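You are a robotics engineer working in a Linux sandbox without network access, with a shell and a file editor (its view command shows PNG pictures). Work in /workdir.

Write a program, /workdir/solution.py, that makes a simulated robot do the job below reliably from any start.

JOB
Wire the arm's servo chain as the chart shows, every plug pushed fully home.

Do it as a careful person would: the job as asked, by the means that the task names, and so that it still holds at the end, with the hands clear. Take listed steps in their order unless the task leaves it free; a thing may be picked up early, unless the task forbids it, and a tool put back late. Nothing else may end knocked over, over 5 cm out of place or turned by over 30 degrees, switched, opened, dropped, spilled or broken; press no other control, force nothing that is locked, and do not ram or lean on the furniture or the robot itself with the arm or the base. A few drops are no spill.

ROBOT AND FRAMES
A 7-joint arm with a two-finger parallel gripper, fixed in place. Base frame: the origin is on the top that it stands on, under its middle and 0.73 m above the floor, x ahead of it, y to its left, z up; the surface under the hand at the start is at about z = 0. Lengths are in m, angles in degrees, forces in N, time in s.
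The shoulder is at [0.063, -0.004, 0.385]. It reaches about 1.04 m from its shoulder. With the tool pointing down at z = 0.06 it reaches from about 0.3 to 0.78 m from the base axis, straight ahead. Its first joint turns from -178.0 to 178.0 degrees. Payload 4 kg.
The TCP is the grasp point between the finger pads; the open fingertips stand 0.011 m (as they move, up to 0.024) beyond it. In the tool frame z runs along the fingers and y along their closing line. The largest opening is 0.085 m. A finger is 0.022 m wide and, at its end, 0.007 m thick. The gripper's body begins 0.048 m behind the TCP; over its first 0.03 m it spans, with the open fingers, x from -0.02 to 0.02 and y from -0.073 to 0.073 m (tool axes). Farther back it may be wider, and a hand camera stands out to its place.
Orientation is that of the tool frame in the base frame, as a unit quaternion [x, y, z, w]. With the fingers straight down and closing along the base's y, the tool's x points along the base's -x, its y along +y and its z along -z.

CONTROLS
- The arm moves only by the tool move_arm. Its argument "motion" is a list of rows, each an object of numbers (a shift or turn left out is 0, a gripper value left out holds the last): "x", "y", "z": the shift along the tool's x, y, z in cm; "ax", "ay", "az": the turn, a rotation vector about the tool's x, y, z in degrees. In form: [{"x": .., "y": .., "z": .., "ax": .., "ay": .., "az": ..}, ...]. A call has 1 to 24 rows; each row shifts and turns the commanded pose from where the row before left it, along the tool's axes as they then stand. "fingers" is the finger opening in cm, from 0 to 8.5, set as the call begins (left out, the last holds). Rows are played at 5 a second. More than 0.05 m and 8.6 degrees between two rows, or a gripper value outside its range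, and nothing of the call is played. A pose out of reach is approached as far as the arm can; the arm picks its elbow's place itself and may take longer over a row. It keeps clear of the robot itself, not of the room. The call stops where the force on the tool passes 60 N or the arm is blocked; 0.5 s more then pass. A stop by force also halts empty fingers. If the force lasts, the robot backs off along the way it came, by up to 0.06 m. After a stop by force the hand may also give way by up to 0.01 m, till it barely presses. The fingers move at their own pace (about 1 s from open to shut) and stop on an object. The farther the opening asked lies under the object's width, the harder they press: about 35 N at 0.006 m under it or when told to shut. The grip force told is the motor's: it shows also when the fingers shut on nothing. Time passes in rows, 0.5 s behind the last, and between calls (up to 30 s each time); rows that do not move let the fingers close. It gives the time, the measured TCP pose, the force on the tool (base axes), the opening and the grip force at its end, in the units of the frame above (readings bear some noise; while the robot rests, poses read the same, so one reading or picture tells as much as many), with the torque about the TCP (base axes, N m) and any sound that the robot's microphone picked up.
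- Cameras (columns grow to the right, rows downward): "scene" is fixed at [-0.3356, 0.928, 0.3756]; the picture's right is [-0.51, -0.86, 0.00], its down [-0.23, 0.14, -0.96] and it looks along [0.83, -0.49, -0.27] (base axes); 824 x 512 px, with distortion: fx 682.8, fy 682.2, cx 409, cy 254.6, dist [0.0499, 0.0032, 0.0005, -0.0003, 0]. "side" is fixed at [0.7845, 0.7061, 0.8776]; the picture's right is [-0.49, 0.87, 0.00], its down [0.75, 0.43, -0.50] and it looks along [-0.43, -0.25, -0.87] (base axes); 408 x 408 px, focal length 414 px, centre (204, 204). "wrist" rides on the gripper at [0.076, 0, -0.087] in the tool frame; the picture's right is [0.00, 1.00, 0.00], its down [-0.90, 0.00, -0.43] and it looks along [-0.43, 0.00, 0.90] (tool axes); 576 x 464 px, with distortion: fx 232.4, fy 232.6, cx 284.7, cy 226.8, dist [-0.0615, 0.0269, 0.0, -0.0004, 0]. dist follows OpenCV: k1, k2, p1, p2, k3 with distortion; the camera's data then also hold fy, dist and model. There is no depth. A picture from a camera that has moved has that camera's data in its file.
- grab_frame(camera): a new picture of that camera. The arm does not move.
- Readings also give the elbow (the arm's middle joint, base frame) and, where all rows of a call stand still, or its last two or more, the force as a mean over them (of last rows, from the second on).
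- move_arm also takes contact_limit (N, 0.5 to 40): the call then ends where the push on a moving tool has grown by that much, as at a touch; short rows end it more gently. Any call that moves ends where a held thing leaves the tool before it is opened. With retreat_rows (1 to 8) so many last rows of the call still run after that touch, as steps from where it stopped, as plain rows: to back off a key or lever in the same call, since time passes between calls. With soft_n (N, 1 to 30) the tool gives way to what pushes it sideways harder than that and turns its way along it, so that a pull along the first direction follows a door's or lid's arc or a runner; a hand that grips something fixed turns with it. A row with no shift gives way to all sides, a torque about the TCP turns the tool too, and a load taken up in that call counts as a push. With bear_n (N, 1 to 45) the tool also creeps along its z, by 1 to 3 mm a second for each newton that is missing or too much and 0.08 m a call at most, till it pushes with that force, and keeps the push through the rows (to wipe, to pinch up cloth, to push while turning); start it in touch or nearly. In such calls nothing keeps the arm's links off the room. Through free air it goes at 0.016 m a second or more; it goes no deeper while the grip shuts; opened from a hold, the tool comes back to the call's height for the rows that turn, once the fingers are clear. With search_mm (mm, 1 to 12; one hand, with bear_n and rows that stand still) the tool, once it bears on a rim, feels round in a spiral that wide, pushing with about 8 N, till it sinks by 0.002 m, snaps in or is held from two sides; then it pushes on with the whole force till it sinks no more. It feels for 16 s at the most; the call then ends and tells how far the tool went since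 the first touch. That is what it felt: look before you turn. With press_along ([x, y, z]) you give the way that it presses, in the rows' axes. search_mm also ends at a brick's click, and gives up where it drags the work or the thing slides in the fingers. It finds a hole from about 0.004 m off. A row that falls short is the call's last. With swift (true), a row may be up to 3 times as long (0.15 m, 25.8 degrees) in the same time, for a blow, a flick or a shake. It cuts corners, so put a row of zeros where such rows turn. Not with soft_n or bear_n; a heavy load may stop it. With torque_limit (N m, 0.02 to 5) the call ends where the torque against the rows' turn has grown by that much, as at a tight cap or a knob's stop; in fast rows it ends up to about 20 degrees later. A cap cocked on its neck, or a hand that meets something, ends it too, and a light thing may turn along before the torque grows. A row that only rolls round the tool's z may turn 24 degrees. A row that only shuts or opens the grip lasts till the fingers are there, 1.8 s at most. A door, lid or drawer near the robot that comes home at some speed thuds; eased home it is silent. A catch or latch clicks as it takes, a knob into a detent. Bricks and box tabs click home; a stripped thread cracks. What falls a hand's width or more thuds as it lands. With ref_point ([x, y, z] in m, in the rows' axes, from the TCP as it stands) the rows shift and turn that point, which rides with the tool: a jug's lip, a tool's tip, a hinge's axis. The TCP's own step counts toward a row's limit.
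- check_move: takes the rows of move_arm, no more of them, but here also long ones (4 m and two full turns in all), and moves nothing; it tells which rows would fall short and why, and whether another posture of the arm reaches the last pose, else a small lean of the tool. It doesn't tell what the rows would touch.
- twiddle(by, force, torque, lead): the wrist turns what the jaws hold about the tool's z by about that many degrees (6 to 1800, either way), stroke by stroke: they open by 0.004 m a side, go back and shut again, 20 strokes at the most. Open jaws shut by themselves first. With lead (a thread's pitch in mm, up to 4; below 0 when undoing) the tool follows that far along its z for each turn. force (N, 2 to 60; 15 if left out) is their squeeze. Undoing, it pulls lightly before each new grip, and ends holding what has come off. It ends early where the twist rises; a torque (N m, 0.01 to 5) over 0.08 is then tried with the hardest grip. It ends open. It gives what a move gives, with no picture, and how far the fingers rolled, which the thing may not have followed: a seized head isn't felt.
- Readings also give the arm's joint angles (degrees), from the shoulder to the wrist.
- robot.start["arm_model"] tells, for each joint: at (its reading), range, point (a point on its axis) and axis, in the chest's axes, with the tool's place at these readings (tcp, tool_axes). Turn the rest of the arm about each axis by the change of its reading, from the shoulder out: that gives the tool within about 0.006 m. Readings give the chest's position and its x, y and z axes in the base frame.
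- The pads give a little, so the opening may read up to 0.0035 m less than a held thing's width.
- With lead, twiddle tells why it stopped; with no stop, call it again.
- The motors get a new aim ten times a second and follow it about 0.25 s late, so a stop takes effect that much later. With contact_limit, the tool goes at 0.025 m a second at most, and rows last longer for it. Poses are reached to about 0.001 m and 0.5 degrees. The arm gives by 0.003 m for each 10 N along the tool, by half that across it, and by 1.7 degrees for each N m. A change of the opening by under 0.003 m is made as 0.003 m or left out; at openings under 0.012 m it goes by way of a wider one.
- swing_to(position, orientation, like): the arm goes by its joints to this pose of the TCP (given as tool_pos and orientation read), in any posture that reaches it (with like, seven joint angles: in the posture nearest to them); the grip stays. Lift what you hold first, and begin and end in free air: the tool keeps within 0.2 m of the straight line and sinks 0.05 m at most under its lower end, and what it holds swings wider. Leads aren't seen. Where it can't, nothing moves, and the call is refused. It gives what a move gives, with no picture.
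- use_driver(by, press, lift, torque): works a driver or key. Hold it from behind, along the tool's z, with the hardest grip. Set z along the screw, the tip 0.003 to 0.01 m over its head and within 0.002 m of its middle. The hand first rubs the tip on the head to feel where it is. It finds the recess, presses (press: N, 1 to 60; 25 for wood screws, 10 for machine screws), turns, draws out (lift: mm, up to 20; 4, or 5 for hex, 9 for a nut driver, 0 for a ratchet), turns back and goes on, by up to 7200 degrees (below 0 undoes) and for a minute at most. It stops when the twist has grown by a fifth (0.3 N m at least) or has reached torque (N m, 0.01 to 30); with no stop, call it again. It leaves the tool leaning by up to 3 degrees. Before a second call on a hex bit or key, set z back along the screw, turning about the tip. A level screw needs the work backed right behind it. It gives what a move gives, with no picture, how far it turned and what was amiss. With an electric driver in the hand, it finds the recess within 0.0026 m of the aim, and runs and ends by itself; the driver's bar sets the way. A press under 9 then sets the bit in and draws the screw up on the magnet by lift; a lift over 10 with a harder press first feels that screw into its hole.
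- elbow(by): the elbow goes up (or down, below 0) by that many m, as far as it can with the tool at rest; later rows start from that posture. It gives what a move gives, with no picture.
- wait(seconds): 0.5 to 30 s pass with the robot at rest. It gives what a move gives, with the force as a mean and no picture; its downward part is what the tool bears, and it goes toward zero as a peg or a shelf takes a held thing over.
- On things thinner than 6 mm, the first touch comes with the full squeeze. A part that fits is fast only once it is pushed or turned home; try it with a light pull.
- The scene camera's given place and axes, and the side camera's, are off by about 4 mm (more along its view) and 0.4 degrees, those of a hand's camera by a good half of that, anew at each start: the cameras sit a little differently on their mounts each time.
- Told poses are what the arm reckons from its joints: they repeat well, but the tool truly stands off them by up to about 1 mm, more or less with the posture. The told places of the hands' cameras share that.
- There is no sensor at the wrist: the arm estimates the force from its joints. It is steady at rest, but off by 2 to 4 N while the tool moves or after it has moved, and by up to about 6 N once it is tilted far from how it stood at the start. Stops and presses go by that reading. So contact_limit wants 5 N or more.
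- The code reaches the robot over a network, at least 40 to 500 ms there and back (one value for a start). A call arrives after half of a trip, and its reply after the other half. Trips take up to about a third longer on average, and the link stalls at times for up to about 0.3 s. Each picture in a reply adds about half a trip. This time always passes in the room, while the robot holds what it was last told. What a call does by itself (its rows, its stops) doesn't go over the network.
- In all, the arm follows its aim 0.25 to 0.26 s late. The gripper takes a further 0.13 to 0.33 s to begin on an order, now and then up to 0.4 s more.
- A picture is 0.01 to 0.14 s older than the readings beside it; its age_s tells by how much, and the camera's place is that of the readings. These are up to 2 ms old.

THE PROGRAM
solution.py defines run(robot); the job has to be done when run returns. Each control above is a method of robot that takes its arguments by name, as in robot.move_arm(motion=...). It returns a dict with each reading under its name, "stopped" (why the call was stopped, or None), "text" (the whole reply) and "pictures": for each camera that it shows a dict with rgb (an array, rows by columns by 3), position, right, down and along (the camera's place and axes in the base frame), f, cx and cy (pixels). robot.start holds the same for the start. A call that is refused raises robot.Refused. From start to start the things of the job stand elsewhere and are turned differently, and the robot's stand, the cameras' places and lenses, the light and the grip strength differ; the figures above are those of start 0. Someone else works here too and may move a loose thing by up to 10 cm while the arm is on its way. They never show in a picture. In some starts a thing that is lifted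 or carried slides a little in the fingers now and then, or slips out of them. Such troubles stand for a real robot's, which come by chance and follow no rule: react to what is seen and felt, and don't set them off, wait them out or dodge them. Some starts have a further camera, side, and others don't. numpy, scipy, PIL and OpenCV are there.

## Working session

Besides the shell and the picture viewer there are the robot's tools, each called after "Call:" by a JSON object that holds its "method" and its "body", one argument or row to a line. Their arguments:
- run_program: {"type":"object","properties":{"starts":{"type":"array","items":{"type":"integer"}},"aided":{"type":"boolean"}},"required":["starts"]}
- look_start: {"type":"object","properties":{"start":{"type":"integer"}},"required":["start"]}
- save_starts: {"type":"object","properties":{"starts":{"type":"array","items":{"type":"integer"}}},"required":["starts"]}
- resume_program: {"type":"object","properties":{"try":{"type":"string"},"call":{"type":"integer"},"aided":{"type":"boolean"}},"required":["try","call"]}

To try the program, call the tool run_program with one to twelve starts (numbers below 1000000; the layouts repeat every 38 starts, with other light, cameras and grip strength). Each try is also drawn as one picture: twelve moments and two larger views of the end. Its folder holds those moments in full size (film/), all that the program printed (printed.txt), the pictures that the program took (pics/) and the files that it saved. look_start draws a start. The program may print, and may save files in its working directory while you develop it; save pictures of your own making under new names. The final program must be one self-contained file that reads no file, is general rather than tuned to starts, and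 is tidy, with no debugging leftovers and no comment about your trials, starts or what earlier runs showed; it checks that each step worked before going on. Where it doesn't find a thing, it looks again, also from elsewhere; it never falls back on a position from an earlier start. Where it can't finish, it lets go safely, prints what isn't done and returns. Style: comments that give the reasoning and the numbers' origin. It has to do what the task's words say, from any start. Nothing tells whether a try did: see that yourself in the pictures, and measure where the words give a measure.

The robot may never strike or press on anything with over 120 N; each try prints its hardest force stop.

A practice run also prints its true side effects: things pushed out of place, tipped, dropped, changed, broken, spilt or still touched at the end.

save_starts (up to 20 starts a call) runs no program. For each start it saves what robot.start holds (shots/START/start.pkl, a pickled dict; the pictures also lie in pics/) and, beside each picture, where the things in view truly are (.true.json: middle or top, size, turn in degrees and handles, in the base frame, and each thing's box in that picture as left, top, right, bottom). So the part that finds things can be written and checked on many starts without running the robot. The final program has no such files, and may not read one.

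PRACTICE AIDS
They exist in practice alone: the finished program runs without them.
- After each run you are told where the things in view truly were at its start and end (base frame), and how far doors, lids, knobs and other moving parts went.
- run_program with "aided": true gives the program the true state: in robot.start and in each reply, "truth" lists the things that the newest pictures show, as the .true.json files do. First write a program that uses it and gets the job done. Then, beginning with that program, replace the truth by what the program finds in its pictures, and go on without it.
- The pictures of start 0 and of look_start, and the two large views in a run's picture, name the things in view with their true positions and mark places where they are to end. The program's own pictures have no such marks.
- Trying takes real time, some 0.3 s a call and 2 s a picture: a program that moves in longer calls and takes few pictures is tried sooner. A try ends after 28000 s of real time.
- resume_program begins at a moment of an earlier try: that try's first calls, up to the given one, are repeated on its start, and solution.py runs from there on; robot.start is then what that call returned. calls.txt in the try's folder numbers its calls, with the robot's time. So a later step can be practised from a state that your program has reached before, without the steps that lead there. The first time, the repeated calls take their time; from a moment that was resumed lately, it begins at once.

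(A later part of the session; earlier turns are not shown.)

```bash
cd /workdir; cat src/c_rail.py src/d_plugs.py
```

```text
# ---------------------------------------------------------------------------- the rail

def hue_layers(view):
    """How yellow, blue, colourless and green each pixel is, and whether it is in view.

    Shares of the pixel's brightness are used, so that shade and sun count alike. The
    palest things are taken as white, against the camera's colour cast.
    """
    rgb = cv2.GaussianBlur(view.rgb, (0, 0), 1.0)
    paleness = rgb.min(axis=-1)
    white = np.median(rgb[paleness >= np.percentile(paleness, 97)], axis=0) + 1
    red, green, blue = np.moveaxis(rgb * white.mean() / white, -1, 0)
    total = red + green + blue + 30  # the 30 keeps the grain of black things colourless
    yellow = ramp((np.minimum(red, green) - blue) / total, 0.10, 0.20)
    bluish = ramp((blue - red) / total, 0.08, 0.18) * ramp((blue - green) / total, 0.02, 0.07)
    bench = ramp((green - red) / total, 0.015, 0.05) * ramp((green - blue) / total, -0.01, 0.02)
    grey = (1 - bench) * (1 - yellow) * (1 - bluish)
    layers = np.dstack([yellow, bluish, grey, bench]) * view.clear[..., None]
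    return layers.astype(np.float32)


def rail_score(views, layers, poses):
    """How well the rail at each pose explains the pictures.

    The chart shows the same row of colours, but only the real row has the bench in front.
    """
    def top(module):
        return grid(spread(0.016, 0.016) - MODULE_DEPTH / 2,
                    MODULE_Y[module] + spread(0.4, 0.2) * MODULE_WIDTH[module], [MODULE_TOP])

    parts = [top(0), top(1), np.vstack([top(m)[::2] for m in range(2, 6)]),
             grid([0.05, 0.10], np.linspace(0.0, 0.5, 8), [0.0])]
    total = np.zeros(len(poses))
    for view, layer in zip(views, layers):
        shares = []
        for index, part in enumerate(parts):
            points = placed(poses, part)
            found = view.sample(np.ascontiguousarray(layer[..., index]), points).sum(axis=1)
            visible = view.sample(view.clear, points).sum(axis=1)
            # Servos and bench that are out of the picture count half.
            benefit = 0.5 * (len(part) - visible) if index >= 2 else 0.0
            shares.append((found + benefit) / len(part))
        total += np.prod(shares, axis=0)
    return total


def find_rail(views):
    """The rail's rough base pose (x, y, angle) from its colours, or None."""
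    layers = [hue_layers(view) for view in views]
    axis = spread(1.0, 0.008)  # all that the arm could reach
    floor = plane((0, 0, MODULE_TOP), (1, 0, 0), (0, 1, 0), axis, axis)
    yellow = sum(view.sample(layer, floor)[..., 0] for view, layer in zip(views, layers))
    yellow = ndimage.uniform_filter(yellow, 4)
    seeds = floor[yellow > 0.6][:, :2]
    if not len(seeds):
        return None
    seeds = seeds[np.argsort(-yellow[yellow > 0.6])[:600]]
    angles = np.radians(np.arange(0, 360, 4.0))
    poses = np.column_stack([np.repeat(seeds, len(angles), axis=0), np.tile(angles, len(seeds))])
    poses[:, :2] += MODULE_DEPTH / 2 * heading(poses[:, 2])[:, :2]
    # The blue top beside the yellow one weeds out most poses cheaply.
    middle = placed(poses, np.array([[-MODULE_DEPTH / 2, MODULE_Y[1], MODULE_TOP]]))[:, 0]
    blue = sum(view.sample(layer, middle)[:, 1] for view, layer in zip(views, layers))
    poses = poses[blue > 0.5]
    if not len(poses):
        return None
    best = poses[np.argmax(rail_score(views, layers, poses))]
    poses = best + grid(spread(0.015, 0.003), spread(0.015, 0.003), np.radians(spread(5, 0.5)))
    score = rail_score(views, layers, poses)
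    if score.max() < 0.25:  # a perfect view gives 1
        return None
    return poses[score > 0.95 * score.max()].mean(axis=0)


FACE_PIXEL = 0.0005


def socket_template(round_hole):
    """A socket's pale 21 x 16 mm plate with its dark hole, and 2 mm of the face round it."""
    y, z = np.abs(np.meshgrid(spread(0.0125, FACE_PIXEL), spread(0.010, FACE_PIXEL)))
    plate = ramp(np.maximum(y - 0.0105, z - 0.008), 0.0005, -0.0005)
    hole = np.hypot(y, z) - 0.0032 if round_hole else np.maximum(y - 0.0065, z - 0.0045)
    return cv2.GaussianBlur((plate * ramp(hole, -0.0005, 0.0005)).astype(np.float32), (0, 0), 1.2)


class FaceMap:
    """How much each place of the modules' face plane looks like a socket in one view."""

    def __init__(self, view, y_range=(-0.06, 0.60), z_reach=0.04):
        self.view = view
        self.y = np.arange(*y_range, FACE_PIXEL)
        self.z = SOCKET_Z + spread(z_reach, FACE_PIXEL)
        points = plane((0, 0, 0), (0, 1, 0), UP, self.y, self.z)
        # The plates are pale in all three colours, the yellow, blue and black faces are not.
        pale = view.sample(view.rgb, points).min(axis=-1)
        hidden = view.sample(view.clear, points) < 0.99
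        self.match = []
        for round_hole in (False, True):
            template = socket_template(round_hole)
            margins = [(side // 2, side // 2) for side in template.shape]
            match = np.pad(cv2.matchTemplate(pale, template, cv2.TM_CCOEFF_NORMED), margins)
            match[ndimage.maximum_filter(hidden, template.shape)] = 0.0
            self.match.append(match)

    def likeness(self, socket, points):
        """The match where the rays to these supposed places of a socket cut the plane."""
        eye = self.view.position
        cut = eye + (points - eye) * (eye[0] / (eye[0] - points[..., :1]))
        index = [(cut[..., 2] - self.z[0]) / FACE_PIXEL, (cut[..., 1] - self.y[0]) / FACE_PIXEL]
        return ndimage.map_coordinates(self.match[socket in DC_SOCKETS], index, order=1)

    def peak(self, socket, near, reach):
        """The best match within reach of a supposed place, or None if it is a poor one."""
        match = self.match[socket in DC_SOCKETS]
        eye = self.view.position
        cut = eye + (near - eye) * (eye[0] / (eye[0] - near[0]))
        inside = np.outer(np.abs(self.z - cut[2]) <= reach, np.abs(self.y - cut[1]) <= reach)
        row, column = np.unravel_index(np.argmax(match * inside), match.shape)
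        if not inside[row, column] or match[row, column] < 0.6:
            return None
        around = match[row - 1:row + 2, column - 1:column + 2]
        if around.max() > match[row, column] or around.min() <= 0:
            return None

        def vertex(before, middle, after):
            """Where the parabola through three values peaks."""
            return 0.5 * (before - after) / min(before - 2 * middle + after, -1e-6) * FACE_PIXEL

        y, z = self.y[column] + vertex(*around[1]), self.z[row] + vertex(*around[:, 1])
        return np.array([0.0, y, z])


def socket_point(socket):
    return np.array([0.0, SOCKET_Y[socket], SOCKET_Z])


def measure_rail(pictures, rough):
    """The rail's exact base pose and the hand camera's mount error, or None.

    The pictures are taken with the hand turned both ways, so an error of the mount
    shifts the sockets differently in each and can be told from a shift of the rail.
    """
    sockets = np.array([socket_point(k) for k in range(len(SOCKET_Y))])
    frame = np.asarray(rough, float)
    for reach in (0.024, 0.004):  # the colours place the rail to about 0.02 m
        faces = [FaceMap(View(picture, frame)) for picture in pictures]
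        # Shifts of both ends of the rail out of the plane, and of the whole along it.
        ends = grid(*[spread(reach, reach / 12)] * 3)
        poses = np.column_stack([ends[:, 0], ends[:, 2], (ends[:, 0] - ends[:, 1]) / SOCKET_Y[-1]])
        supposed = placed(poses, sockets)
        score = sum(np.maximum(face.likeness(k, supposed[:, k]), 0) ** 2
                    for face in faces for k in range(len(sockets)))
        best = poses[np.argmax(score)]
        frame = np.append(placed(frame, best[None] * (1, 1, 0))[0, :2], frame[2] + best[2])
    sightings = []
    for picture in pictures:
        face = FaceMap(View(picture, frame))
        peaks = {k: face.peak(k, point, 0.005) for k, point in enumerate(sockets)}
        found = [k for k, peak in peaks.items() if peak is not None]
        if found:
            pixels = face.view.project(np.array([peaks[k] for k in found]))
            sightings.append((dict(picture, rgb=np.zeros((1, 1, 3))), found, pixels))
    seen = {k for _, found, _ in sightings for k in found}
    # A row shifted by one socket or one servo would leave those at its ends unseen.
    if len(sightings) < 3 or len(seen) < len(sockets) - 2 or not seen & set(DC_SOCKETS):
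        return None

    def misfit(unknown):
        """In units of half a pixel, and of the 2 mm and 0.004 rad that a mount is off by."""
        pose, mount = unknown[:3], unknown[3:]
        errors = [View(picture, pose, mount, on_hand=False).project(sockets[found]) - pixels
                  for picture, found, pixels in sightings]
        return np.append(np.vstack(errors) / 0.5, mount / np.repeat([0.002, 0.004], 3))

    guess = np.append(frame, np.zeros(6))
    fit = optimize.least_squares(misfit, guess, loss="soft_l1", x_scale=0.001)
    return fit.x[:3], fit.x[3:]


# The numbers on the servos' tops as pen strokes, in mm to the right and down from the middle.
DIGIT_STROKES = {
    1: [[(-7, -7), (0, -11), (0, 11)], [(-7, 11), (7, 11)]],
    2: [[(-7, -7), (-4, -11), (3, -11), (6, -7), (5, -2), (-5, 7), (-7, 11), (7, 11)]],
    3: [[(-7, -7), (-4, -11), (3, -11), (6, -7), (4, -2), (-2, 0), (5, 2), (7, 6), (4, 11),
         (-4, 11), (-7, 7)]],
    4: [[(4, 12), (4, -11), (2, -11), (-8, 5), (9, 5)]],
}


def read_servo_numbers(views):
    """The servos' numbers in the order in which they stand, or None if unreadable."""
    templates = []
    for strokes in DIGIT_STROKES.values():
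        image = np.zeros((33, 25), np.uint8)
        cv2.polylines(image, [np.array(s, np.int32) + (12, 16) for s in strokes], False, 255, 3)
        templates.append(cv2.GaussianBlur(image.astype(np.float32), (0, 0), 1.2))
    likeness = np.zeros((4, 4))
    for servo, middle in enumerate(MODULE_Y[2:]):
        # The number stands on the top's left half, beside the horn.
        points = plane((-MODULE_DEPTH / 2, middle - 0.017, MODULE_TOP), (0, 1, 0), (1, 0, 0),
                       spread(0.016, 0.001), spread(0.020, 0.001))
        for view in views:
            if view.sample(view.clear, points).min() > 0.99:
                patch = view.sample(view.rgb, points).mean(axis=-1)
                match = [cv2.matchTemplate(patch, template, cv2.TM_CCOEFF_NORMED).max()
                         for template in templates]
                likeness[servo] = np.maximum(likeness[servo], match)
    servos, digits = optimize.linear_sum_assignment(-likeness)
    # Three clear numbers settle the fourth.
    if np.sort(likeness[servos, digits])[1] < 0.6:
        return None
    return [int(digit) + 1 for digit in digits]


# ---------------------------------------------------------------------------- the plugs

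def lead_evidence(view):
    """For each colour of lead, two layers: how much a pixel looks like it, and counts."""
    red, green, blue = np.moveaxis(np.log(cv2.GaussianBlur(view.rgb, (0, 0), 0.6) + 10), -1, 0)
    side = 2 * int(0.025 * view.focal[0] / view.position[2]) + 1
    square = np.ones((side, side), np.uint8)

    def above_ground(image):
        """What stands out from its surroundings and is under 50 mm wide."""
        smooth = cv2.GaussianBlur(image, (0, 0), 2.0)
        return image - cv2.morphologyEx(smooth, cv2.MORPH_OPEN, square)

    # Differences of logarithms depend neither on the light nor on a colour cast.
    # The red lead is 0.8 to 1.1 redder than the bench, a white one 0.3, a brown floor 0.45.
    redder = red - green - np.percentile(red - green, 15)
    is_red = ramp(redder, 0.45, 0.8) * ramp(above_ground(redder), 0.1, 0.25)
    near_red = cv2.dilate(is_red, np.ones((5, 5), np.uint8))
    # Paler and less green than the bench: 0.3 on a plug's top, 0.17 on its shaded side.
    pale = ramp(above_ground((red + blue) / 2 - 0.8 * green), 0.07, 0.2)
    is_white = pale * (1 - near_red)
    # Where a lead of the other colour shows, it may hide this one. The blurred edge of a
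    # red plug is pale too, but only a white cable across it is brighter in blue.
    over_red = np.maximum(is_white, pale * (1 - is_red) * ramp(above_ground(blue), 0.3, 0.5))
    return {"white": np.dstack([is_white, view.clear * (1 - near_red)]),
            "red": np.dstack([is_red, view.clear * (1 - over_red)])}


class Evidence:
    """What several views of the same still scene say about leads of one colour."""

    def __init__(self, views, colour):
        self.views, self.colour = views, colour
        self.layers = [lead_evidence(view)[colour] for view in views]

    def at(self, points):
        """Likeness and weight at points, a row for each view; the pale rail tells nothing."""
        values = []
        for view, layers in zip(self.views, self.layers):
            found = view.sample(layers, points)
            if self.colour == "white":
                eye = view.position
                foot = eye + (points - eye) * (eye[2] / (eye[2] - points[..., 2:]))
                past_ends = np.abs(foot[..., 1] - RAIL_MIDDLE) > RAIL_HALF
                found[..., 1] *= (foot[..., 0] > RAIL_FRONT) | past_ends
            values.append(found)
        return np.moveaxis(np.array(values), -1, 0)


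@dataclass(eq=False)
class Plug:
    colour: str
    pose: np.ndarray  # of the body's middle, as a tool's pose; its x points to the cable
    fit: float = 1.0  # how clearly the pictures show it
    socket: int = None  # that it sits in

    @property
    def axes(self):
        return tool_axes(self.pose) @ FINGERS_DOWN

    def point(self, along):
        """The point on its axis that is so far from the middle towards the cable."""
        return self.pose[:3] + np.multiply.outer(along, self.axes[:, 0])


def outside_box(eyes, rays, middle, axes, half):
    """How far each ray passes outside a box (below 0: through it), by separating axes."""
    rays, offsets = rays @ axes, (eyes - middle) @ axes
    gaps = []
    for i, j in ((0, 1), (1, 2), (2, 0)):
        a, b = rays[:, i], rays[:, j]
        reach = half[i] * np.abs(b) + half[j] * np.abs(a)
        gap = np.abs(offsets[:, i] * b - offsets[:, j] * a) - reach
        gaps.append(gap / (np.hypot(a, b) + 1e-9))
    return np.max(gaps, axis=0)


class Outline:
    """The rays of all views round one place, to compare a plug's outline with."""

    # A plug's body, sleeve and nose: each box's place along the axis, and its half size.
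    BOXES = [(0.0, BODY_HALF), (0.017, (0.004, 0.0035, 0.0035)), (-0.0195, (0.0065, 0.006, 0.004))]
    GLARE = 0.0004  # by so much a bright thing looks wider on each side

    def __init__(self, evidence, middle, pixel):
        self.colour = evidence.colour
        square = grid(spread(0.032, pixel), spread(0.032, pixel), [0.0])
        points = middle + square[np.linalg.norm(square, axis=1) < 0.032]
        likeness, weight = evidence.at(points)
        view, point = np.nonzero(weight > 0.5)
        self.likeness = likeness[view, point]
        self.eyes = np.array([v.position for v in evidence.views])[view]
        self.rays = points[point] - self.eyes
        self.rays /= np.linalg.norm(self.rays, axis=1, keepdims=True)
        self.area = pixel ** 2

    def gaps(self, pose, rays=slice(None)):
        """How far the rays pass outside the body with its sleeve, and outside the nose."""
        plug = Plug(self.colour, pose)
        eyes, ways, axes = self.eyes[rays], self.rays[rays], plug.axes
        body, sleeve, nose = (outside_box(eyes, ways, plug.point(along), axes, half)
                              for along, half in self.BOXES)
        return np.minimum(body, sleeve), nose

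    def near(self, pose, reach=0.004):
        """The rays within reach of the outline. The metal nose is now bright, now dark."""
        gap, nose = self.gaps(pose)
        return gap, (gap < reach) & ((nose > 0.001) | (gap < 0) | (self.colour == "red"))

    def contrast(self, pose):
        """How much more the inside of the outline looks like a lead than its surroundings."""
        gap, near = self.near(pose)
        inside, around = self.likeness[near & (gap < -0.001)], self.likeness[near & (gap > 0.0015)]
        if min(len(inside), len(around)) * self.area < 1.5e-4:  # half of what one view gives
            return 0.0
        return inside.mean() - 0.7 * around.mean()

    def fitted(self, pose, flat=False):
        """The pose near this one whose outline runs along the most edges.

        Where another white thing touches the plug in a view, there is no edge, and that
        stretch pulls neither way. With `flat` the plug is taken to lie on the bench.
        """
        free = [0, 1, 3] if flat else list(range(6))
        unit = np.repeat([0.001, 0.07], 3)[free]  # each moves a corner by about 1 mm
        lying = np.array([0, 0, BODY_HALF[2], 0, 0, 0])

        def posed(scaled):
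            whole = lying.copy()
            whole[free] = scaled * unit
            return whole

        scaled = pose[free] / unit
        for blur in (0.0018, 0.001):
            rays = np.nonzero(self.near(posed(scaled), 3.5 * blur)[1])[0]
            likeness = self.likeness[rays]

            def misfit(scaled, rays=rays, likeness=likeness, blur=blur):
                gap = (self.gaps(posed(scaled), rays)[0] - self.GLARE) / blur
                edges = (likeness - 0.5) @ (-gap * np.exp(-gap ** 2 / 2))
                holes = (1 - likeness) @ special.expit(-3 * gap - 3)
                # Height and tilt show only faintly, so they are drawn towards lying flat.
                unusual = (posed(scaled) - lying)[[2, 4, 5]] / (0.01, 0.12, 0.08)
                return (holes - edges) * self.area / 0.001 ** 2 + unusual @ unusual

            scaled = optimize.minimize(misfit, scaled, method="L-BFGS-B",
                                       options={"maxiter": 12, "eps": 0.01, "ftol": 1e-4}).x
        pose = posed(scaled)
        return np.concatenate([pose[:3], wrap(pose[3:])])

    def plug_near(self, pose):
        """The plug near this pose. Nearly all lie flat, and so they are fitted best."""
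        flat = self.fitted(pose, flat=True)
        if self.contrast(flat) < 0.92:  # what a well fitted plug in the open gives
            free = self.fitted(pose)
            again = self.fitted(free, flat=True)
            flat = max(flat, again, key=self.contrast)
            if self.contrast(free) > self.contrast(flat) + 0.05:
                return Plug(self.colour, free, self.contrast(free))
        return Plug(self.colour, flat, self.contrast(flat))


def plug_at(evidence, seed):
    """The plug with its middle near this point, or None."""
    outline = Outline(evidence, seed, 0.0015)
    yaws = np.radians(np.arange(0, 180, 15))
    best = max((np.array([*seed, yaw, 0, 0]) for yaw in yaws), key=outline.contrast)
    if outline.contrast(best) < 0.3:
        return None
    ways = [outline.plug_near(best + (0, 0, 0, turn, 0, 0)) for turn in (0, np.pi)]
    if max(plug.fit for plug in ways) < 0.55:  # cables side by side stay under this
        return None
    # The end that a cable leaves from is the tail: 60 mm of it cost 1, of bare bench 40.
    costs = [Trace(evidence, plug, 0.06, beam=100).cost[-1].min() for plug in ways]
    plug = ways[np.argmin(np.array(costs) - 20 * np.array([plug.fit for plug in ways]))]
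    return plug if min(costs) < 12 and plug.fit > 0.55 else None


def distinct(plugs):
    """Of plugs in the same place, the one in a socket or else the clearest."""
    kept = []
    for plug in sorted(plugs, key=lambda plug: (plug.socket is None, -plug.fit)):
        # Two bodies cannot be closer than their width; one in a socket may stand out a little.
        rooms = [0.014 if other.socket is None else 0.02 for other in kept]
        gaps = [np.linalg.norm(plug.pose[:3] - other.pose[:3]) for other in kept]
        if np.all(np.greater(gaps, rooms)):
            kept.append(plug)
    return kept


def find_plugs(evidence):
    """The plugs of the evidence's colour that lie in the open, as far as a survey sees."""
    heights = np.array([0.0075, 0.016, 0.025, 0.034, 0.043])  # from the bench to the sockets
    xs, ys = np.arange(0.015, 0.42, 0.002), np.arange(-0.13, 0.72, 0.002)
    points = grid(xs, ys, heights).reshape(len(xs), len(ys), len(heights), 3)
    likeness, weight = evidence.at(points)
    # Only a plug's body is solid over 10 mm in all views that see the place.
    solid = (1 - (1 - likeness) * weight).min(axis=0) * (weight.sum(axis=0) > 0.9)
    solid = ndimage.uniform_filter(solid, (5, 5, 1))
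    # More views, a wider blob and a lower place make the likelier middle.
    rank = (solid + 0.3 * ndimage.uniform_filter(solid, (5, 5, 1)) - 2 * heights
            + 0.1 * np.minimum(weight.sum(axis=0), 2))
    peaks = (solid > 0.75) & (rank == ndimage.maximum_filter(rank, (7, 7, 3)))
    plugs = []
    for seed in points[peaks][np.argsort(-rank[peaks])][:40]:
        if all(np.linalg.norm((seed - plug.pose[:3])[:2]) > 0.012 for plug in plugs):
            plugs += filter(None, [plug_at(evidence, seed)])
    return plugs


# ---------------------------------------------------------------------------- the cables

TRACE_STEP = 0.005
UNPAIRED = 25.0  # the cost of a plug left without a mate; a cable costs 7 to 25


class Trace:
    """The likeliest ways that a cable takes from a plug, by a beam search in 3D."""

    # Turns to the side and up in one step; the tightest is a bend of 10 mm radius.
    TURNS = np.radians(grid([-28, -16, -7, 0, 7, 16, 28], [-16, -6, 0, 6, 16]))
    # A state is (x, y, z, yaw, slope); those that differ by less than this are of one kind.
    KIND = (0.0025, 0.0025, 0.004, 0.25, 0.35)

    def __init__(self, evidence, plug, length, beam=500):
        state = np.array([[*plug.point(SLEEVE_END), plug.pose[3], -plug.pose[4]]])
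        self.states, self.cost, self.parent = [state], [np.zeros(1)], [np.zeros(1, int)]
        bending = 0.25 * (self.TURNS ** 2).sum(axis=1) / np.radians(16) ** 2
        for _ in range(round(length / TRACE_STEP)):
            angles = (state[:, None, 3:] + self.TURNS).reshape(-1, 2)
            parent = np.repeat(np.arange(len(state)), len(self.TURNS))
            points = state[parent, :3] + TRACE_STEP * self.direction(angles)
            likeness, weight = evidence.at(points)
            # A place that no view sees costs as much as a faint stretch of cable.
            unlike = (-np.log(0.04 + 0.96 * likeness) * weight).sum(axis=0)
            unlike = (unlike + 0.15) / (weight.sum(axis=0) + 0.15)
            # A cable sags, but sinks below the bench only past its edge, 0.24 m out or more.
            x, _, z = points.T
            height = np.abs(z) + np.maximum(CABLE_RADIUS - z, 0) * np.where(x < 0.24, 400, 10)
            cost = self.cost[-1][parent] + np.tile(bending, len(state)) + unlike + height
            state = np.column_stack([points, angles])
            # Keep the best of each kind, or near copies of one way crowd out the others.
            order = np.argsort(cost)[:12 * beam]
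            kinds = np.round(state[order] / self.KIND) @ 1000.0 ** np.arange(-2, 3)
            keep = order[np.sort(np.unique(kinds, return_index=True)[1])[:beam]]
            state = state[keep]
            self.states.append(state)
            self.cost.append(cost[keep])
            self.parent.append(parent[keep])

    @staticmethod
    def direction(angles):
        return heading(angles[:, 0]) * np.cos(angles[:, 1:]) + UP * np.sin(angles[:, 1:])

    def path(self, step, index):
        """The points from the plug to one state of one step."""
        points = []
        for k in range(step, -1, -1):
            points.append(self.states[k][index, :3])
            index = self.parent[k][index]
        return np.array(points[::-1])

    def joined(self, other):
        """The cost and the points of the best cable that goes on to the other trace's plug.

        All cables are equally long. That tells them apart where they run side by side.
        """
        best = np.inf, None
        whole = round(CABLE_LENGTH / TRACE_STEP)
        for steps in range(whole - 4, whole + 5):
            mine, theirs = steps // 2, steps - steps // 2
            # The two halves should meet to 2 mm and 0.3 rad.
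            ends = [np.column_stack([s[:, :3] / 0.002, sign * self.direction(s[:, 3:]) / 0.3])
                    for s, sign in ((self.states[mine], 1), (other.states[theirs], -1))]
            cost = (distance.cdist(*ends, "sqeuclidean") + 0.5 * (steps - whole) ** 2
                    + self.cost[mine][:, None] + other.cost[theirs])
            i, j = np.unravel_index(np.argmin(cost), cost.shape)
            if cost[i, j] < best[0]:
                best = cost[i, j], np.vstack([self.path(mine, i), other.path(theirs, j)[-2::-1]])
        return best


@dataclass(eq=False)
class Lead:
    plugs: tuple
    cable: np.ndarray  # from the first plug's sleeve to the second's
    cost: float

    def cable_from(self, plug):
        return self.cable if plug is self.plugs[0] else self.cable[::-1]

    def mate(self, plug):
        return self.plugs[plug is self.plugs[0]]

    @property
    def sockets(self):
        return {plug.socket for plug in self.plugs} - {None}

    def lies_like(self, other):
        ends = ([plug.pose[:3] for plug in lead.plugs] for lead in (self, other))
        return distance.cdist(*ends).min(axis=1).max() < 0.006


def pair_up(evidence, plugs, known):
    """The leads that explain the plugs best, taken all together.

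    Where two readings are about as good, a lead that was known to lie so keeps its ends.
    """
    traces = [Trace(evidence, plug, CABLE_LENGTH / 2 + 2 * TRACE_STEP) for plug in plugs]
    leads, costs = {}, {}
    for i, j in itertools.combinations(range(len(plugs)), 2):
        cost, cable = traces[i].joined(traces[j])
        lead = leads[i, j] = Lead((plugs[i], plugs[j]), cable, cost)
        costs[i, j] = cost - 10 * any(lead.lies_like(other) for other in known)

    @functools.cache
    def best(rest):
        if not rest:
            return 0.0, []
        first, others = rest[0], rest[1:]
        cost, pairs = best(others)
        # What is in a socket is a plug for certain, and has a mate somewhere.
        choices = [(cost + UNPAIRED * (1 if plugs[first].socket is None else 2), pairs)]
        for other in others:
            cost, pairs = best(tuple(k for k in others if k != other))
            choices.append((cost + costs[first, other], pairs + [(first, other)]))
        return min(choices)

    return [leads[pair] for pair in best(tuple(range(len(plugs))))[1]]


def find_mate(evidence, plug):
    """The plug at the far end of this one's cable, or None. It may be half hidden."""
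    trace = Trace(evidence, plug, CABLE_LENGTH + 2 * TRACE_STEP)
    poses = []
    for states, cost in zip(trace.states[-5:], trace.cost[-5:]):
        x, y, z, yaw, _ = states[np.argmin(cost)]
        sleeve = np.array([x, y, max(z, BODY_HALF[2]), yaw + np.pi, 0, 0])
        poses.append(shifted(sleeve, SLEEVE_END * heading(yaw)))
    outline = Outline(evidence, poses[2][:3], 0.0015)
    mate = max((outline.plug_near(pose) for pose in poses), key=lambda mate: mate.fit)
    return mate if mate.fit > 0.45 else None


def find_leads(evidence, seated, known, count):
    """The plugs of the evidence's colour, and at most `count` leads that join them."""
    plugs = distinct(seated + find_plugs(evidence))
    leads = pair_up(evidence, plugs, known)
    if len(leads) < count:
        single = [plug for plug in plugs if not any(plug in lead.plugs for lead in leads)]
        mates = [find_mate(evidence, plug) for plug in single]
        plugs = distinct(plugs + [mate for mate in mates if mate is not None])
        leads = pair_up(evidence, plugs, known)
    return plugs, sorted(leads, key=lambda lead: (not lead.sockets, lead.cost))[:count]
```

```bash
cd /workdir; cat src/e_arm.py src/f_plan.py
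```

```text
# ---------------------------------------------------------------------------- the arm

# A pose of the tool is (x, y, z, yaw, pitch, roll). At zero angles the fingers point down
# and the camera is on the +x side. Pitch leans the hand towards the camera's side, and
# roll then leans it about the level line that a held plug lies along.
FINGERS_DOWN = np.diag([1.0, -1.0, -1.0])
CAMERA_IN_TOOL = np.array([0.076, 0.0, -0.087])
WIDE_OPEN = 0.085
NARROW = 0.026  # an opening that fits between the plugs of neighbouring sockets
CLEAR_HEIGHT = 0.19  # with the TCP this high, the leaning hand passes over modules and loops
ROW_KEYS = ("x", "y", "z", "ax", "ay", "az")
MOST_ROWS = 24


def tool_axes(pose):
    """The tool's x, y and z at a pose, as columns."""
    return Rotation.from_euler("ZXY", [pose[3], pose[5], pose[4]]).as_matrix() @ FINGERS_DOWN


def shifted(pose, shift):
    return np.concatenate([pose[:3] + shift, pose[3:]])


def camera_pose(eye, yaw=0.0, pitch=0.0):
    """The tool pose that puts the hand camera at eye."""
    pose = np.array([*eye, yaw, pitch, 0.0])
    return shifted(pose, -tool_axes(pose) @ CAMERA_IN_TOOL)


class Arm:
    """Moves the tool between poses of the working frame and keeps the last readings."""

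    def __init__(self, robot):
        self.robot = robot
        self.frame = np.zeros(3)
        self.mount = np.zeros(6)
        self.reply = robot.start
        self.heard = []
        model = robot.start["arm_model"]
        points = np.array(model["point"])
        self.shoulder_in_base = points[1] + robot.start["chest position"]
        self.hand_length = np.linalg.norm(points[5] - model["tcp"])
        # 12 mm short of a straight elbow, where the arm still follows well in all directions.
        self.stretch = (np.linalg.norm(points[3] - points[1])
                        + np.linalg.norm(points[5] - points[3]) - 0.012)
        self.goal = np.zeros(6)  # `pose` counts the yaw's whole turns from the goal's
        self.goal = self.pose

    def use_frame(self, frame):
        """Work in the frame at this base pose from now on."""
        in_base = placed(self.frame, self.goal[None, :3])
        yaw = self.goal[3] + self.frame[2] - frame[2]
        self.goal = np.array([*seen_from(frame, in_base)[0], yaw, *self.goal[4:]])
        self.frame = np.asarray(frame, float)
        # Count the yaw's whole turns as the last joint does, to keep it off its stops.
        ahead = np.radians(self.reply["joint angles"][6]) - self.last_joint(self.goal)
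        self.goal[3] += ahead - wrap(ahead)

    @property
    def pose(self):
        """The measured pose; `goal` is the commanded one, which the next rows start from."""
        position = seen_from(self.frame, np.array([self.reply["tool_pos"]]))[0]
        axes = turn_z(-self.frame[2]) @ Rotation.from_quat(self.reply["orientation"]).as_matrix()
        yaw, roll, pitch = Rotation.from_matrix(axes @ FINGERS_DOWN).as_euler("ZXY")
        return np.array([*position, self.goal[3] + wrap(yaw - self.goal[3]), pitch, roll])

    @property
    def force(self):
        return turn_z(-self.frame[2]) @ self.reply["ft_force"]

    @property
    def opening(self):
        return self.reply["grip_width"]

    @property
    def shoulder(self):
        return seen_from(self.frame, self.shoulder_in_base[None])[0]

    def overreach(self, pose):
        """By how much a pose lies beyond the arm's stretch (below 0: within it)."""
        wrist = pose[:3] - self.hand_length * tool_axes(pose)[:, 2]
        return np.linalg.norm(wrist - self.shoulder) - self.stretch

    def last_joint(self, pose):
        """The last joint's angle with the elbow on top: the yaw less the arm's bearing."""
        x, y, _ = pose[:3] - self.shoulder
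        return pose[3] - np.arctan2(y, x)

    def reaches(self, pose):
        """Whether the arm gets to a pose with its last joint 10 degrees short of its stops."""
        return self.overreach(pose) <= 0 and abs(self.last_joint(pose)) < np.radians(165)

    def drawn_in(self, pose):
        """The pose, shifted level towards the shoulder as far as it takes to reach it."""
        while self.overreach(pose) > 0:
            inward = (self.shoulder - pose[:3]) * (1, 1, 0)
            pose = shifted(pose, 0.005 * inward / np.linalg.norm(inward))
        return pose

    def move(self, *poses, step=0.04, fingers=None, contact_limit=None, rest=0, pressing=False):
        """Go through the poses in straight lines; False if the arm was stopped.

        Rows are relative, so small errors add up. Unless the arm is `pressing` and gives
        way, a part of what it is off by is therefore taken into account.
        """
        rows, here = [], self.goal
        for pose in poses:
            change = pose - here
            # A row may hold 0.05 m and 8.6 degrees.
            length, angle = np.linalg.norm(change[:3]), np.abs(change[3:]).sum()
            count = int(max(length / step, angle / np.radians(8))) + 1
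            for _ in range(count):
                axes, there = tool_axes(here), here + change / count
                shift = 100 * axes.T @ (there - here)[:3]
                turn = Rotation.from_matrix(axes.T @ tool_axes(there)).as_rotvec(degrees=True)
                rows.append(dict(zip(ROW_KEYS, map(float, [*shift, *turn]))))
                here = there
        rows += [{"x": 0.0}] * rest
        options = {}
        if fingers is not None:
            options["fingers"] = float(100 * fingers)
        if contact_limit is not None:
            options["contact_limit"] = contact_limit
        self.heard = []
        for first in range(0, len(rows), MOST_ROWS):
            self.reply = self.robot.move_arm(motion=rows[first:first + MOST_ROWS], **options)
            lines = self.reply["text"].splitlines()
            self.heard += [line for line in lines if line.startswith("heard")]
            if self.reply["stopped"]:
                self.goal = self.pose
                return False
        self.goal = here
        if poses and not pressing:
            self.goal = here + 0.3 * (self.pose - here)
        return True

    def raise_elbow(self):
        """The elbow wanders to one side as the hand goes to and fro; put it back on top."""
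        for _ in range(4):
            low = self.reply["elbow"][2]
            self.reply = self.robot.elbow(by=0.3)
            if self.reply["elbow"][2] < low + 0.01:
                break

    def grip(self, opening):
        return self.move(fingers=opening, rest=1)

    def withdraw(self):
        """Let go of anything held and rise, gently, to above the modules."""
        self.goal = self.pose
        self.grip(np.clip(self.opening, NARROW, WIDE_OPEN))
        self.move(shifted(self.goal, max(CLEAR_HEIGHT - self.goal[2], 0.0) * UP), contact_limit=10)

    def hears(self, sound):
        return any(sound in line for line in self.heard)

    def picture(self):
        return self.robot.grab_frame(camera="wrist")["pictures"]["wrist"]

    def look(self):
        return View(self.picture(), self.frame, self.mount)


# ---------------------------------------------------------------------------- planning

# Plans are ranked by costs that stand for risk: 0 for a square grasp in the open, about 1
# for one that may well fail, and infinite for one that would hit something.

FINGERTIP = 0.0235  # beyond the TCP, at the openings used here
# The hand's outline at heights above the fingertips: its half width across the closing
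# line, and how far it stands out beyond a pad along that line.
HAND_HEIGHTS = np.array([0.0, 0.025, 0.037, 0.044, 0.050, 0.070, 0.087])
HAND_ACROSS = np.array([0.011, 0.011, 0.0135, 0.0135, 0.0195, 0.0195, 0.0375])
HAND_BEYOND = np.array([0.007, 0.010, 0.016, 0.025, 0.033, 0.045, 0.050])
RAIL_EDGES = np.vstack([grid([x], np.arange(-0.05, 0.58, 0.004), [z]) for x, z in
                        ((RAIL_FRONT, 0.008), (0.0, 0.03), (0.0, 0.052), (0.0, MODULE_TOP))])
PLUG_WIDTH = 2 * BODY_HALF[1]
ROOMY = PLUG_WIDTH + 0.016  # the opening for a plug in the open


@dataclass
class Grasp:
    pose: np.ndarray
    opening: float
    width: float  # of what the pads close on
    cost: float
    entry: np.ndarray = None  # from the pose to where the open jaws come down

    @property
    def way_in(self):
        """Down beside the thing, level till over it, and down round it."""
        return [shifted(self.pose, self.entry), shifted(self.pose, self.entry[2] * UP), self.pose]


NO_GRASP = Grasp(None, 0.0, 0.0, np.inf)


def by_cost(choice):
    return choice.cost


def hand_pose(point, yaw, pitch, roll, opening):
    """The tool pose with the fingertips round a point, and their corners just off the bench."""
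    pose = np.array([*point, yaw, pitch, roll])
    dip = HAND_ACROSS[0] * abs(np.sin(pitch)) + (opening / 2 + HAND_BEYOND[0]) * abs(np.sin(roll))
    # 2.5 mm under a plug's axis the tips hold it well and still pass over cables on the bench.
    pose[2] = max(point[2] - 0.0025, dip + 0.0005)
    return shifted(pose, -FINGERTIP * tool_axes(pose)[:, 2])


def fingertips(pose):
    return pose[:3] + FINGERTIP * tool_axes(pose)[:, 2]


def plug_points(plug):
    """Points on a plug's upper edges, from its nose to the stiff start of its cable."""
    local = np.vstack([grid(spread(0.013, 0.0065), spread(0.008, 0.008), [0.0075]),
                       grid([-0.025, -0.019, 0.019], spread(0.005, 0.005), [0.004]),
                       [[0.028, 0.0, 0.0]]])
    return plug.pose[:3] + local @ plug.axes.T


def crowding(gap):
    """The cost of passing something by this gap. Places are seen to 1 or 2 mm."""
    return np.inf if gap < 0.0015 else 100 * max(0.006 - gap, 0)


class Surroundings:
    """What may be in the way of one plug: hard things, and cables that give way."""

    def __init__(self, plugs, leads, *own):
        """Without the `own` plugs and the first 0.12 m of cable behind each."""
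        others = [plug_points(plug) for plug in plugs if plug not in own]
        self.hard = np.vstack([RAIL_EDGES] + others)
        self.cables = np.empty((0, 3))
        for lead in leads:
            first, last = (round(0.12 / TRACE_STEP) * (plug in own) for plug in lead.plugs)
            self.cables = np.vstack([self.cables, lead.cable[first:len(lead.cable) - last]])
        # Traced heights are good to about 2 mm; what is that low lies on the bench.
        self.cables[self.cables[:, 2] < 0.0055, 2] = CABLE_RADIUS

    def room_for(self, plug):
        """How far a plug that lay so would be from all else, seen from above."""
        things = np.vstack([self.hard, self.cables])
        return distance.cdist(plug_points(plug)[:, :2], things[:, :2]).min()

    def cables_along(self, start, end, reach):
        """The points of the cables that come within reach of a line, seen from above."""
        line = np.linspace(start[:2], end[:2], 30)
        return self.cables[distance.cdist(self.cables[:, :2], line).min(axis=1) < reach]

    def hard_gap(self, pose, opening):
        """How far the nearest hard thing above the fingertips is from the hand."""
        x, y, z = ((self.hard - pose[:3]) @ tool_axes(pose)).T
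        height = FINGERTIP - z
        beside = np.maximum(np.abs(x) - np.interp(height, HAND_HEIGHTS, HAND_ACROSS),
                            np.abs(y) - opening / 2 - np.interp(height, HAND_HEIGHTS, HAND_BEYOND))
        return beside[height > -0.0005].min(initial=1.0)

    def cable_gap(self, pose, opening, over=-np.inf, under=np.inf, astride=np.inf):
        """The same for the jaws and the cables that are `over` and `under` two heights.

        The flanks above the jaws only nudge a cable aside. Cables higher than `astride`
        may run between the jaws.
        """
        cables = self.cables[(over < self.cables[:, 2]) & (self.cables[:, 2] < under)]
        x, y, z = ((cables - pose[:3]) @ tool_axes(pose)).T
        outside = np.abs(y) - opening / 2 - HAND_BEYOND[0]
        inside = np.where(cables[:, 2] > astride, opening / 2 - np.abs(y), -np.inf)
        beside = np.max([np.abs(x) - HAND_ACROSS[0], outside, inside], axis=0) - CABLE_RADIUS
        return beside[z - CABLE_RADIUS < FINGERTIP + 0.0005].min(initial=1.0)

    def entered(self, arm, grasp, top, to_shift=False):
        """The grasp with its best entry and whole cost; `top` is the height of the thing.

        Where another cable hangs over the thing, the jaws come down beside that cable and
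        push it away with their outsides. For a mere shift they may also go astride it.
        """
        pose, opening = grasp.pose, grasp.opening
        cost = grasp.cost + crowding(self.hard_gap(pose, opening))
        if cost == np.inf or not arm.reaches(pose):
            return NO_GRASP
        direct = [crowding(self.cable_gap(pose, opening)),
                  # A cable that is only just off the bench gives way under a fingertip.
                  0.7 + crowding(self.cable_gap(pose, opening, over=0.010))]
        if to_shift:
            direct.append(0.3 + crowding(self.cable_gap(pose, opening, astride=top - 0.002)))
        ways = [(min(direct), np.zeros(3))]
        if min(direct) > 0.3:
            ways += self.side_entries(arm, grasp, top, to_shift)
        extra, entry = min(ways, key=lambda way: way[0])
        return replace(grasp, cost=cost + extra, entry=entry)

    def side_entries(self, arm, grasp, top, to_shift):
        """The cost and the entry of each way to the grasp's pose from beside it."""
        pose, opening = grasp.pose, grasp.opening
        tips = fingertips(pose)[2]
        for angle in range(0, 360, 30):
            # Along the thing the jaws slide low; from elsewhere they pass over it.
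            lift = max(top + 0.002 - tips, 0.0) if angle % 180 else 0.0
            not_pushed = crowding(self.cable_gap(pose, opening, under=tips + lift + 0.004))
            if not_pushed == np.inf:
                continue
            # A cable that is pushed far along a plug winds round it when the plug is lifted.
            longest = 0.04 if lift or to_shift else 0.016 if angle else 0.024
            for length in np.arange(0.008, longest + 0.001, 0.008):
                entry = length * heading(pose[3] + np.radians(angle)) + lift * UP
                there = shifted(pose, entry)
                if self.hard_gap(there, opening) < 0.002 or not arm.reaches(there):
                    break
                landing = crowding(self.cable_gap(there, opening) - 0.001)
                yield 0.15 + 12 * length + not_pushed + landing, entry

    def over_nose(self, plug, moved):
        """How far the plug, so moved, must be drawn back to rise without hooking a cable."""
        x, y, z = ((self.cables - plug.pose[:3] - moved) @ plug.axes).T
        # The nose ends 26 mm before the middle; 6 mm are added all round.
        over = (np.abs(y) < 0.014) & (z > -0.003) & (x > -0.032) & (x < 0.0)
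        return (x[over] + 0.036).max(initial=0.0)

    def carry_height(self, start, end):
        """A height for a plug's axis that takes it over all cables between two places."""
        highest = self.cables_along(start, end, 0.045)[:, 2].max(initial=0.0)
        return np.clip(highest + 0.022, SOCKET_Z + 0.004, 0.085)


def home_point(socket):
    """Where the middle of a plug is when it is home in this socket."""
    return socket_point(socket) + (BODY_HALF[0], 0, 0)


def seat_pose(arm, around, plug, hold, socket):
    """The tool pose that has the plug, taken at `hold`, home in a socket; None if there is none.

    The pads centre a plug and square it, but its pitch stays as it was taken.
    """
    in_hand = (plug.pose[:3] - hold[:3]) @ tool_axes(hold) * (1, 0, 1)
    # The red plug's pin is round, so the hand may lean about it to reach farther.
    rolls = np.radians([0, -6, 6, -12, 12, -18, 18, -24, 24])
    for roll in rolls if plug.colour == "red" else [0.0]:
        pose = np.array([*home_point(socket), 0.0, hold[4] - plug.pose[4], roll])
        pose = shifted(pose, -tool_axes(pose) @ in_hand)
        if arm.reaches(shifted(pose, (0.04, 0, 0))):
            return pose if around.hard_gap(pose, NARROW) > 0.001 else None
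    return None


def rocked(seat, pivot, pitch):
    """The seat's pose, pitched about a point."""
    pose = seat + (0, 0, 0, 0, pitch, 0)
    pose[:3] = pivot + tool_axes(pose) @ tool_axes(seat).T @ (seat[:3] - pivot)
    return pose


def plan_pick(arm, around, plug, socket):
    """The best grasp that takes the plug from where it lies into the socket, or None."""
    grasps = []
    rolls = [0, -8, 8, -15, 15] if plug.colour == "red" else [0]  # a keyed plug must lie square
    # The pads sit behind the body's middle, so that they stay clear of the module's face.
    for roll, pitch, along, opening in itertools.product(
            np.radians(rolls), np.radians([0, -6, 6, -12, 12]),
            (0.004, 0.008), (ROOMY, NARROW, PLUG_WIDTH + 0.006)):
        pose = hand_pose(plug.point(along), *(plug.pose[3:] + (0, pitch, roll)), opening)
        # Square on and with the pads on most of the body, the plug stays put under the push.
        shallow = fingertips(pose)[2] - plug.point(along)[2] + 0.0025
        cost = (3 * abs(roll) + abs(pitch) + 400 * shallow + 200 * (along - 0.004)
                + 20 * (ROOMY - opening))
        if opening > PLUG_WIDTH * (1 + abs(roll)) + 0.003:
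            grasps.append(Grasp(pose, opening, PLUG_WIDTH, cost))
    best, top = NO_GRASP, plug_points(plug)[:, 2].max()
    for grasp in sorted(grasps, key=by_cost):
        if grasp.cost < best.cost and seat_pose(arm, around, plug, grasp.pose, socket) is not None:
            best = min(best, around.entered(arm, grasp, top), key=by_cost)
    return None if best is NO_GRASP else best


def holds_for_shift(arm, around, lead, plug):
    """The best hold at each of some places on a plug and on the 0.1 m of cable behind it."""
    cable = lead.cable_from(plug)
    places = [(plug.point(along), plug.pose[3], PLUG_WIDTH, 5 * abs(along))
              for along in (0.003, -0.008, 0.013)]
    for step in range(3, 21, 2):
        tangent = cable[step + 2] - cable[step - 2]
        yaw = np.arctan2(tangent[1], tangent[0])
        # The farther from the plug the cable is held, the less surely the plug follows.
        places.append((cable[step], yaw, 2 * CABLE_RADIUS, 0.3 + 0.05 * step))
    # Skew, pitch, roll, and the room between the jaws beside the thing.
    styles = grid(np.radians([0, -25, 25]), np.radians([0, -15, 15, -30, 30]),
                  np.radians([0, -8, 8, -15, 15]), [0.009, 0.016, 0.028])
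    costs = np.abs(styles - (0, 0, 0, 0.016)) @ (1, 1, 2, 10)
    holds = []
    for point, yaw, width, cost in places:
        best, top = NO_GRASP, point[2] + max(width / 2, 0.005)
        for (skew, pitch, roll, room), extra in zip(styles[np.argsort(costs)], np.sort(costs)):
            if cost + extra < best.cost:
                opening = width + room + 2 * BODY_HALF[0] * abs(skew)
                facing = wrap(2 * (yaw + skew)) / 2  # either way round will do
                pose = hand_pose(point, facing, pitch, roll, opening)
                grasp = Grasp(pose, opening, width, cost + extra)
                best = min(best, around.entered(arm, grasp, top, to_shift=True), key=by_cost)
        if best is not NO_GRASP:
            holds.append(best)
    return holds


def free_places(arm, around, lead, plug):
    """Ways to lay a plug nearby so that it can be picked, with their costs, the best first."""
    places = []
    cable = lead.cable_from(plug)
    for dx, dy, turn in grid(spread(0.09, 0.015), spread(0.09, 0.015), [0.0, 0.5, 1.0]):
        yaw = plug.pose[3] - turn * np.clip(plug.pose[3], -np.pi / 2, np.pi / 2)
        x, y = plug.pose[:2] + (dx, dy)
        moved = Plug(plug.colour, np.array([x, y, BODY_HALF[2], yaw, 0, 0]))
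        slack = CABLE_LENGTH - np.linalg.norm(moved.point(SLEEVE_END) - cable[-1])
        # In front of the rail, clear of seated plugs and short of the bench's edge.
        in_field = 0.055 < x < 0.21 and -0.03 < y < 0.59
        if not in_field or np.hypot(dx, dy) < 0.02 or slack < 0.08:
            continue
        pose = hand_pose(moved.point(0.004), yaw, 0, 0, ROOMY)
        gap = min(around.hard_gap(pose, ROOMY), around.cable_gap(pose, ROOMY),
                  around.room_for(moved))
        # Dragged through under a cable and carried back over it, the lead would wind round it.
        wound = len(around.cables_along(cable[round(0.08 / TRACE_STEP)], moved.pose, TRACE_STEP))
        effort = 6 * np.hypot(dx, dy) + 0.4 * abs(yaw - plug.pose[3])
        awkward = (0.8 * max(abs(yaw) - 1.4, 0) + 60 * max(0.015 - gap, 0)
                   + 20 * max(arm.overreach(pose) + 0.015, 0) + 0.8 * bool(wound))
        places.append((effort + awkward, moved))
    return sorted(places, key=lambda place: place[0])


def carried_to(hold, plug, moved):
    """Where the tool goes from its hold on a lead to take the plug, level, to another place."""
    held = seen_from(plug.pose[[0, 1, 3]], hold[None, :3])
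    yaw = hold[3] + moved.pose[3] - plug.pose[3]
    return np.array([*placed(moved.pose[[0, 1, 3]], held)[0], yaw, *hold[4:]])


def plan_shift(arm, around, lead, plug):
    """A hold, and a pose to drag it to, that leave the plug free to be picked; or None."""
    places = free_places(arm, around, lead, plug)
    plans = []
    for grasp in sorted(holds_for_shift(arm, around, lead, plug), key=by_cost)[:6]:
        for cost, moved in places[:40]:
            end = carried_to(grasp.pose, plug, moved)
            way = np.linspace(grasp.pose, end, 8)
            if (arm.reaches(end) and np.linalg.norm((end - grasp.pose)[:2]) > 0.02
                    and min(around.hard_gap(pose, grasp.width) for pose in way) > 0):
                # A high cable that the hand pushes along springs back over the plug.
                # A low one cannot, and would push the plug back instead.
                touches = [around.cable_gap(pose, grasp.width, under=0.018) < 0 for pose in way[2:]]
                pushed = np.linalg.norm((way[-1] - way[np.argmax(touches + [True]) + 1])[:2])
                plans.append((grasp.cost + cost + 20 * pushed, grasp, end))
    return min(plans, key=lambda plan: plan[0])[1:] if plans else None


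def plan_squaring(arm, around, seat, socket):
    """The tool pose that lays the held plug on a free place before its socket, or None."""
    home = home_point(socket)
    in_hand = (home - seat[:3]) @ tool_axes(seat)
    offsets = grid(np.arange(0.04, 0.13, 0.01), spread(0.08, 0.01))
    for offset in sorted(offsets, key=np.linalg.norm):
        plug = Plug("white", np.array([*(home[:2] + offset), BODY_HALF[2], 0, 0, 0]))
        pose = plug.pose + (0, 0, 0, 0, seat[4], 0)
        pose = shifted(pose, -tool_axes(pose) @ in_hand)
        gap = min(around.room_for(plug) - 0.002, around.hard_gap(pose, PLUG_WIDTH),
                  around.cable_gap(pose, PLUG_WIDTH))
        if gap > 0.003 and arm.reaches(pose):
            return pose
    return None
```

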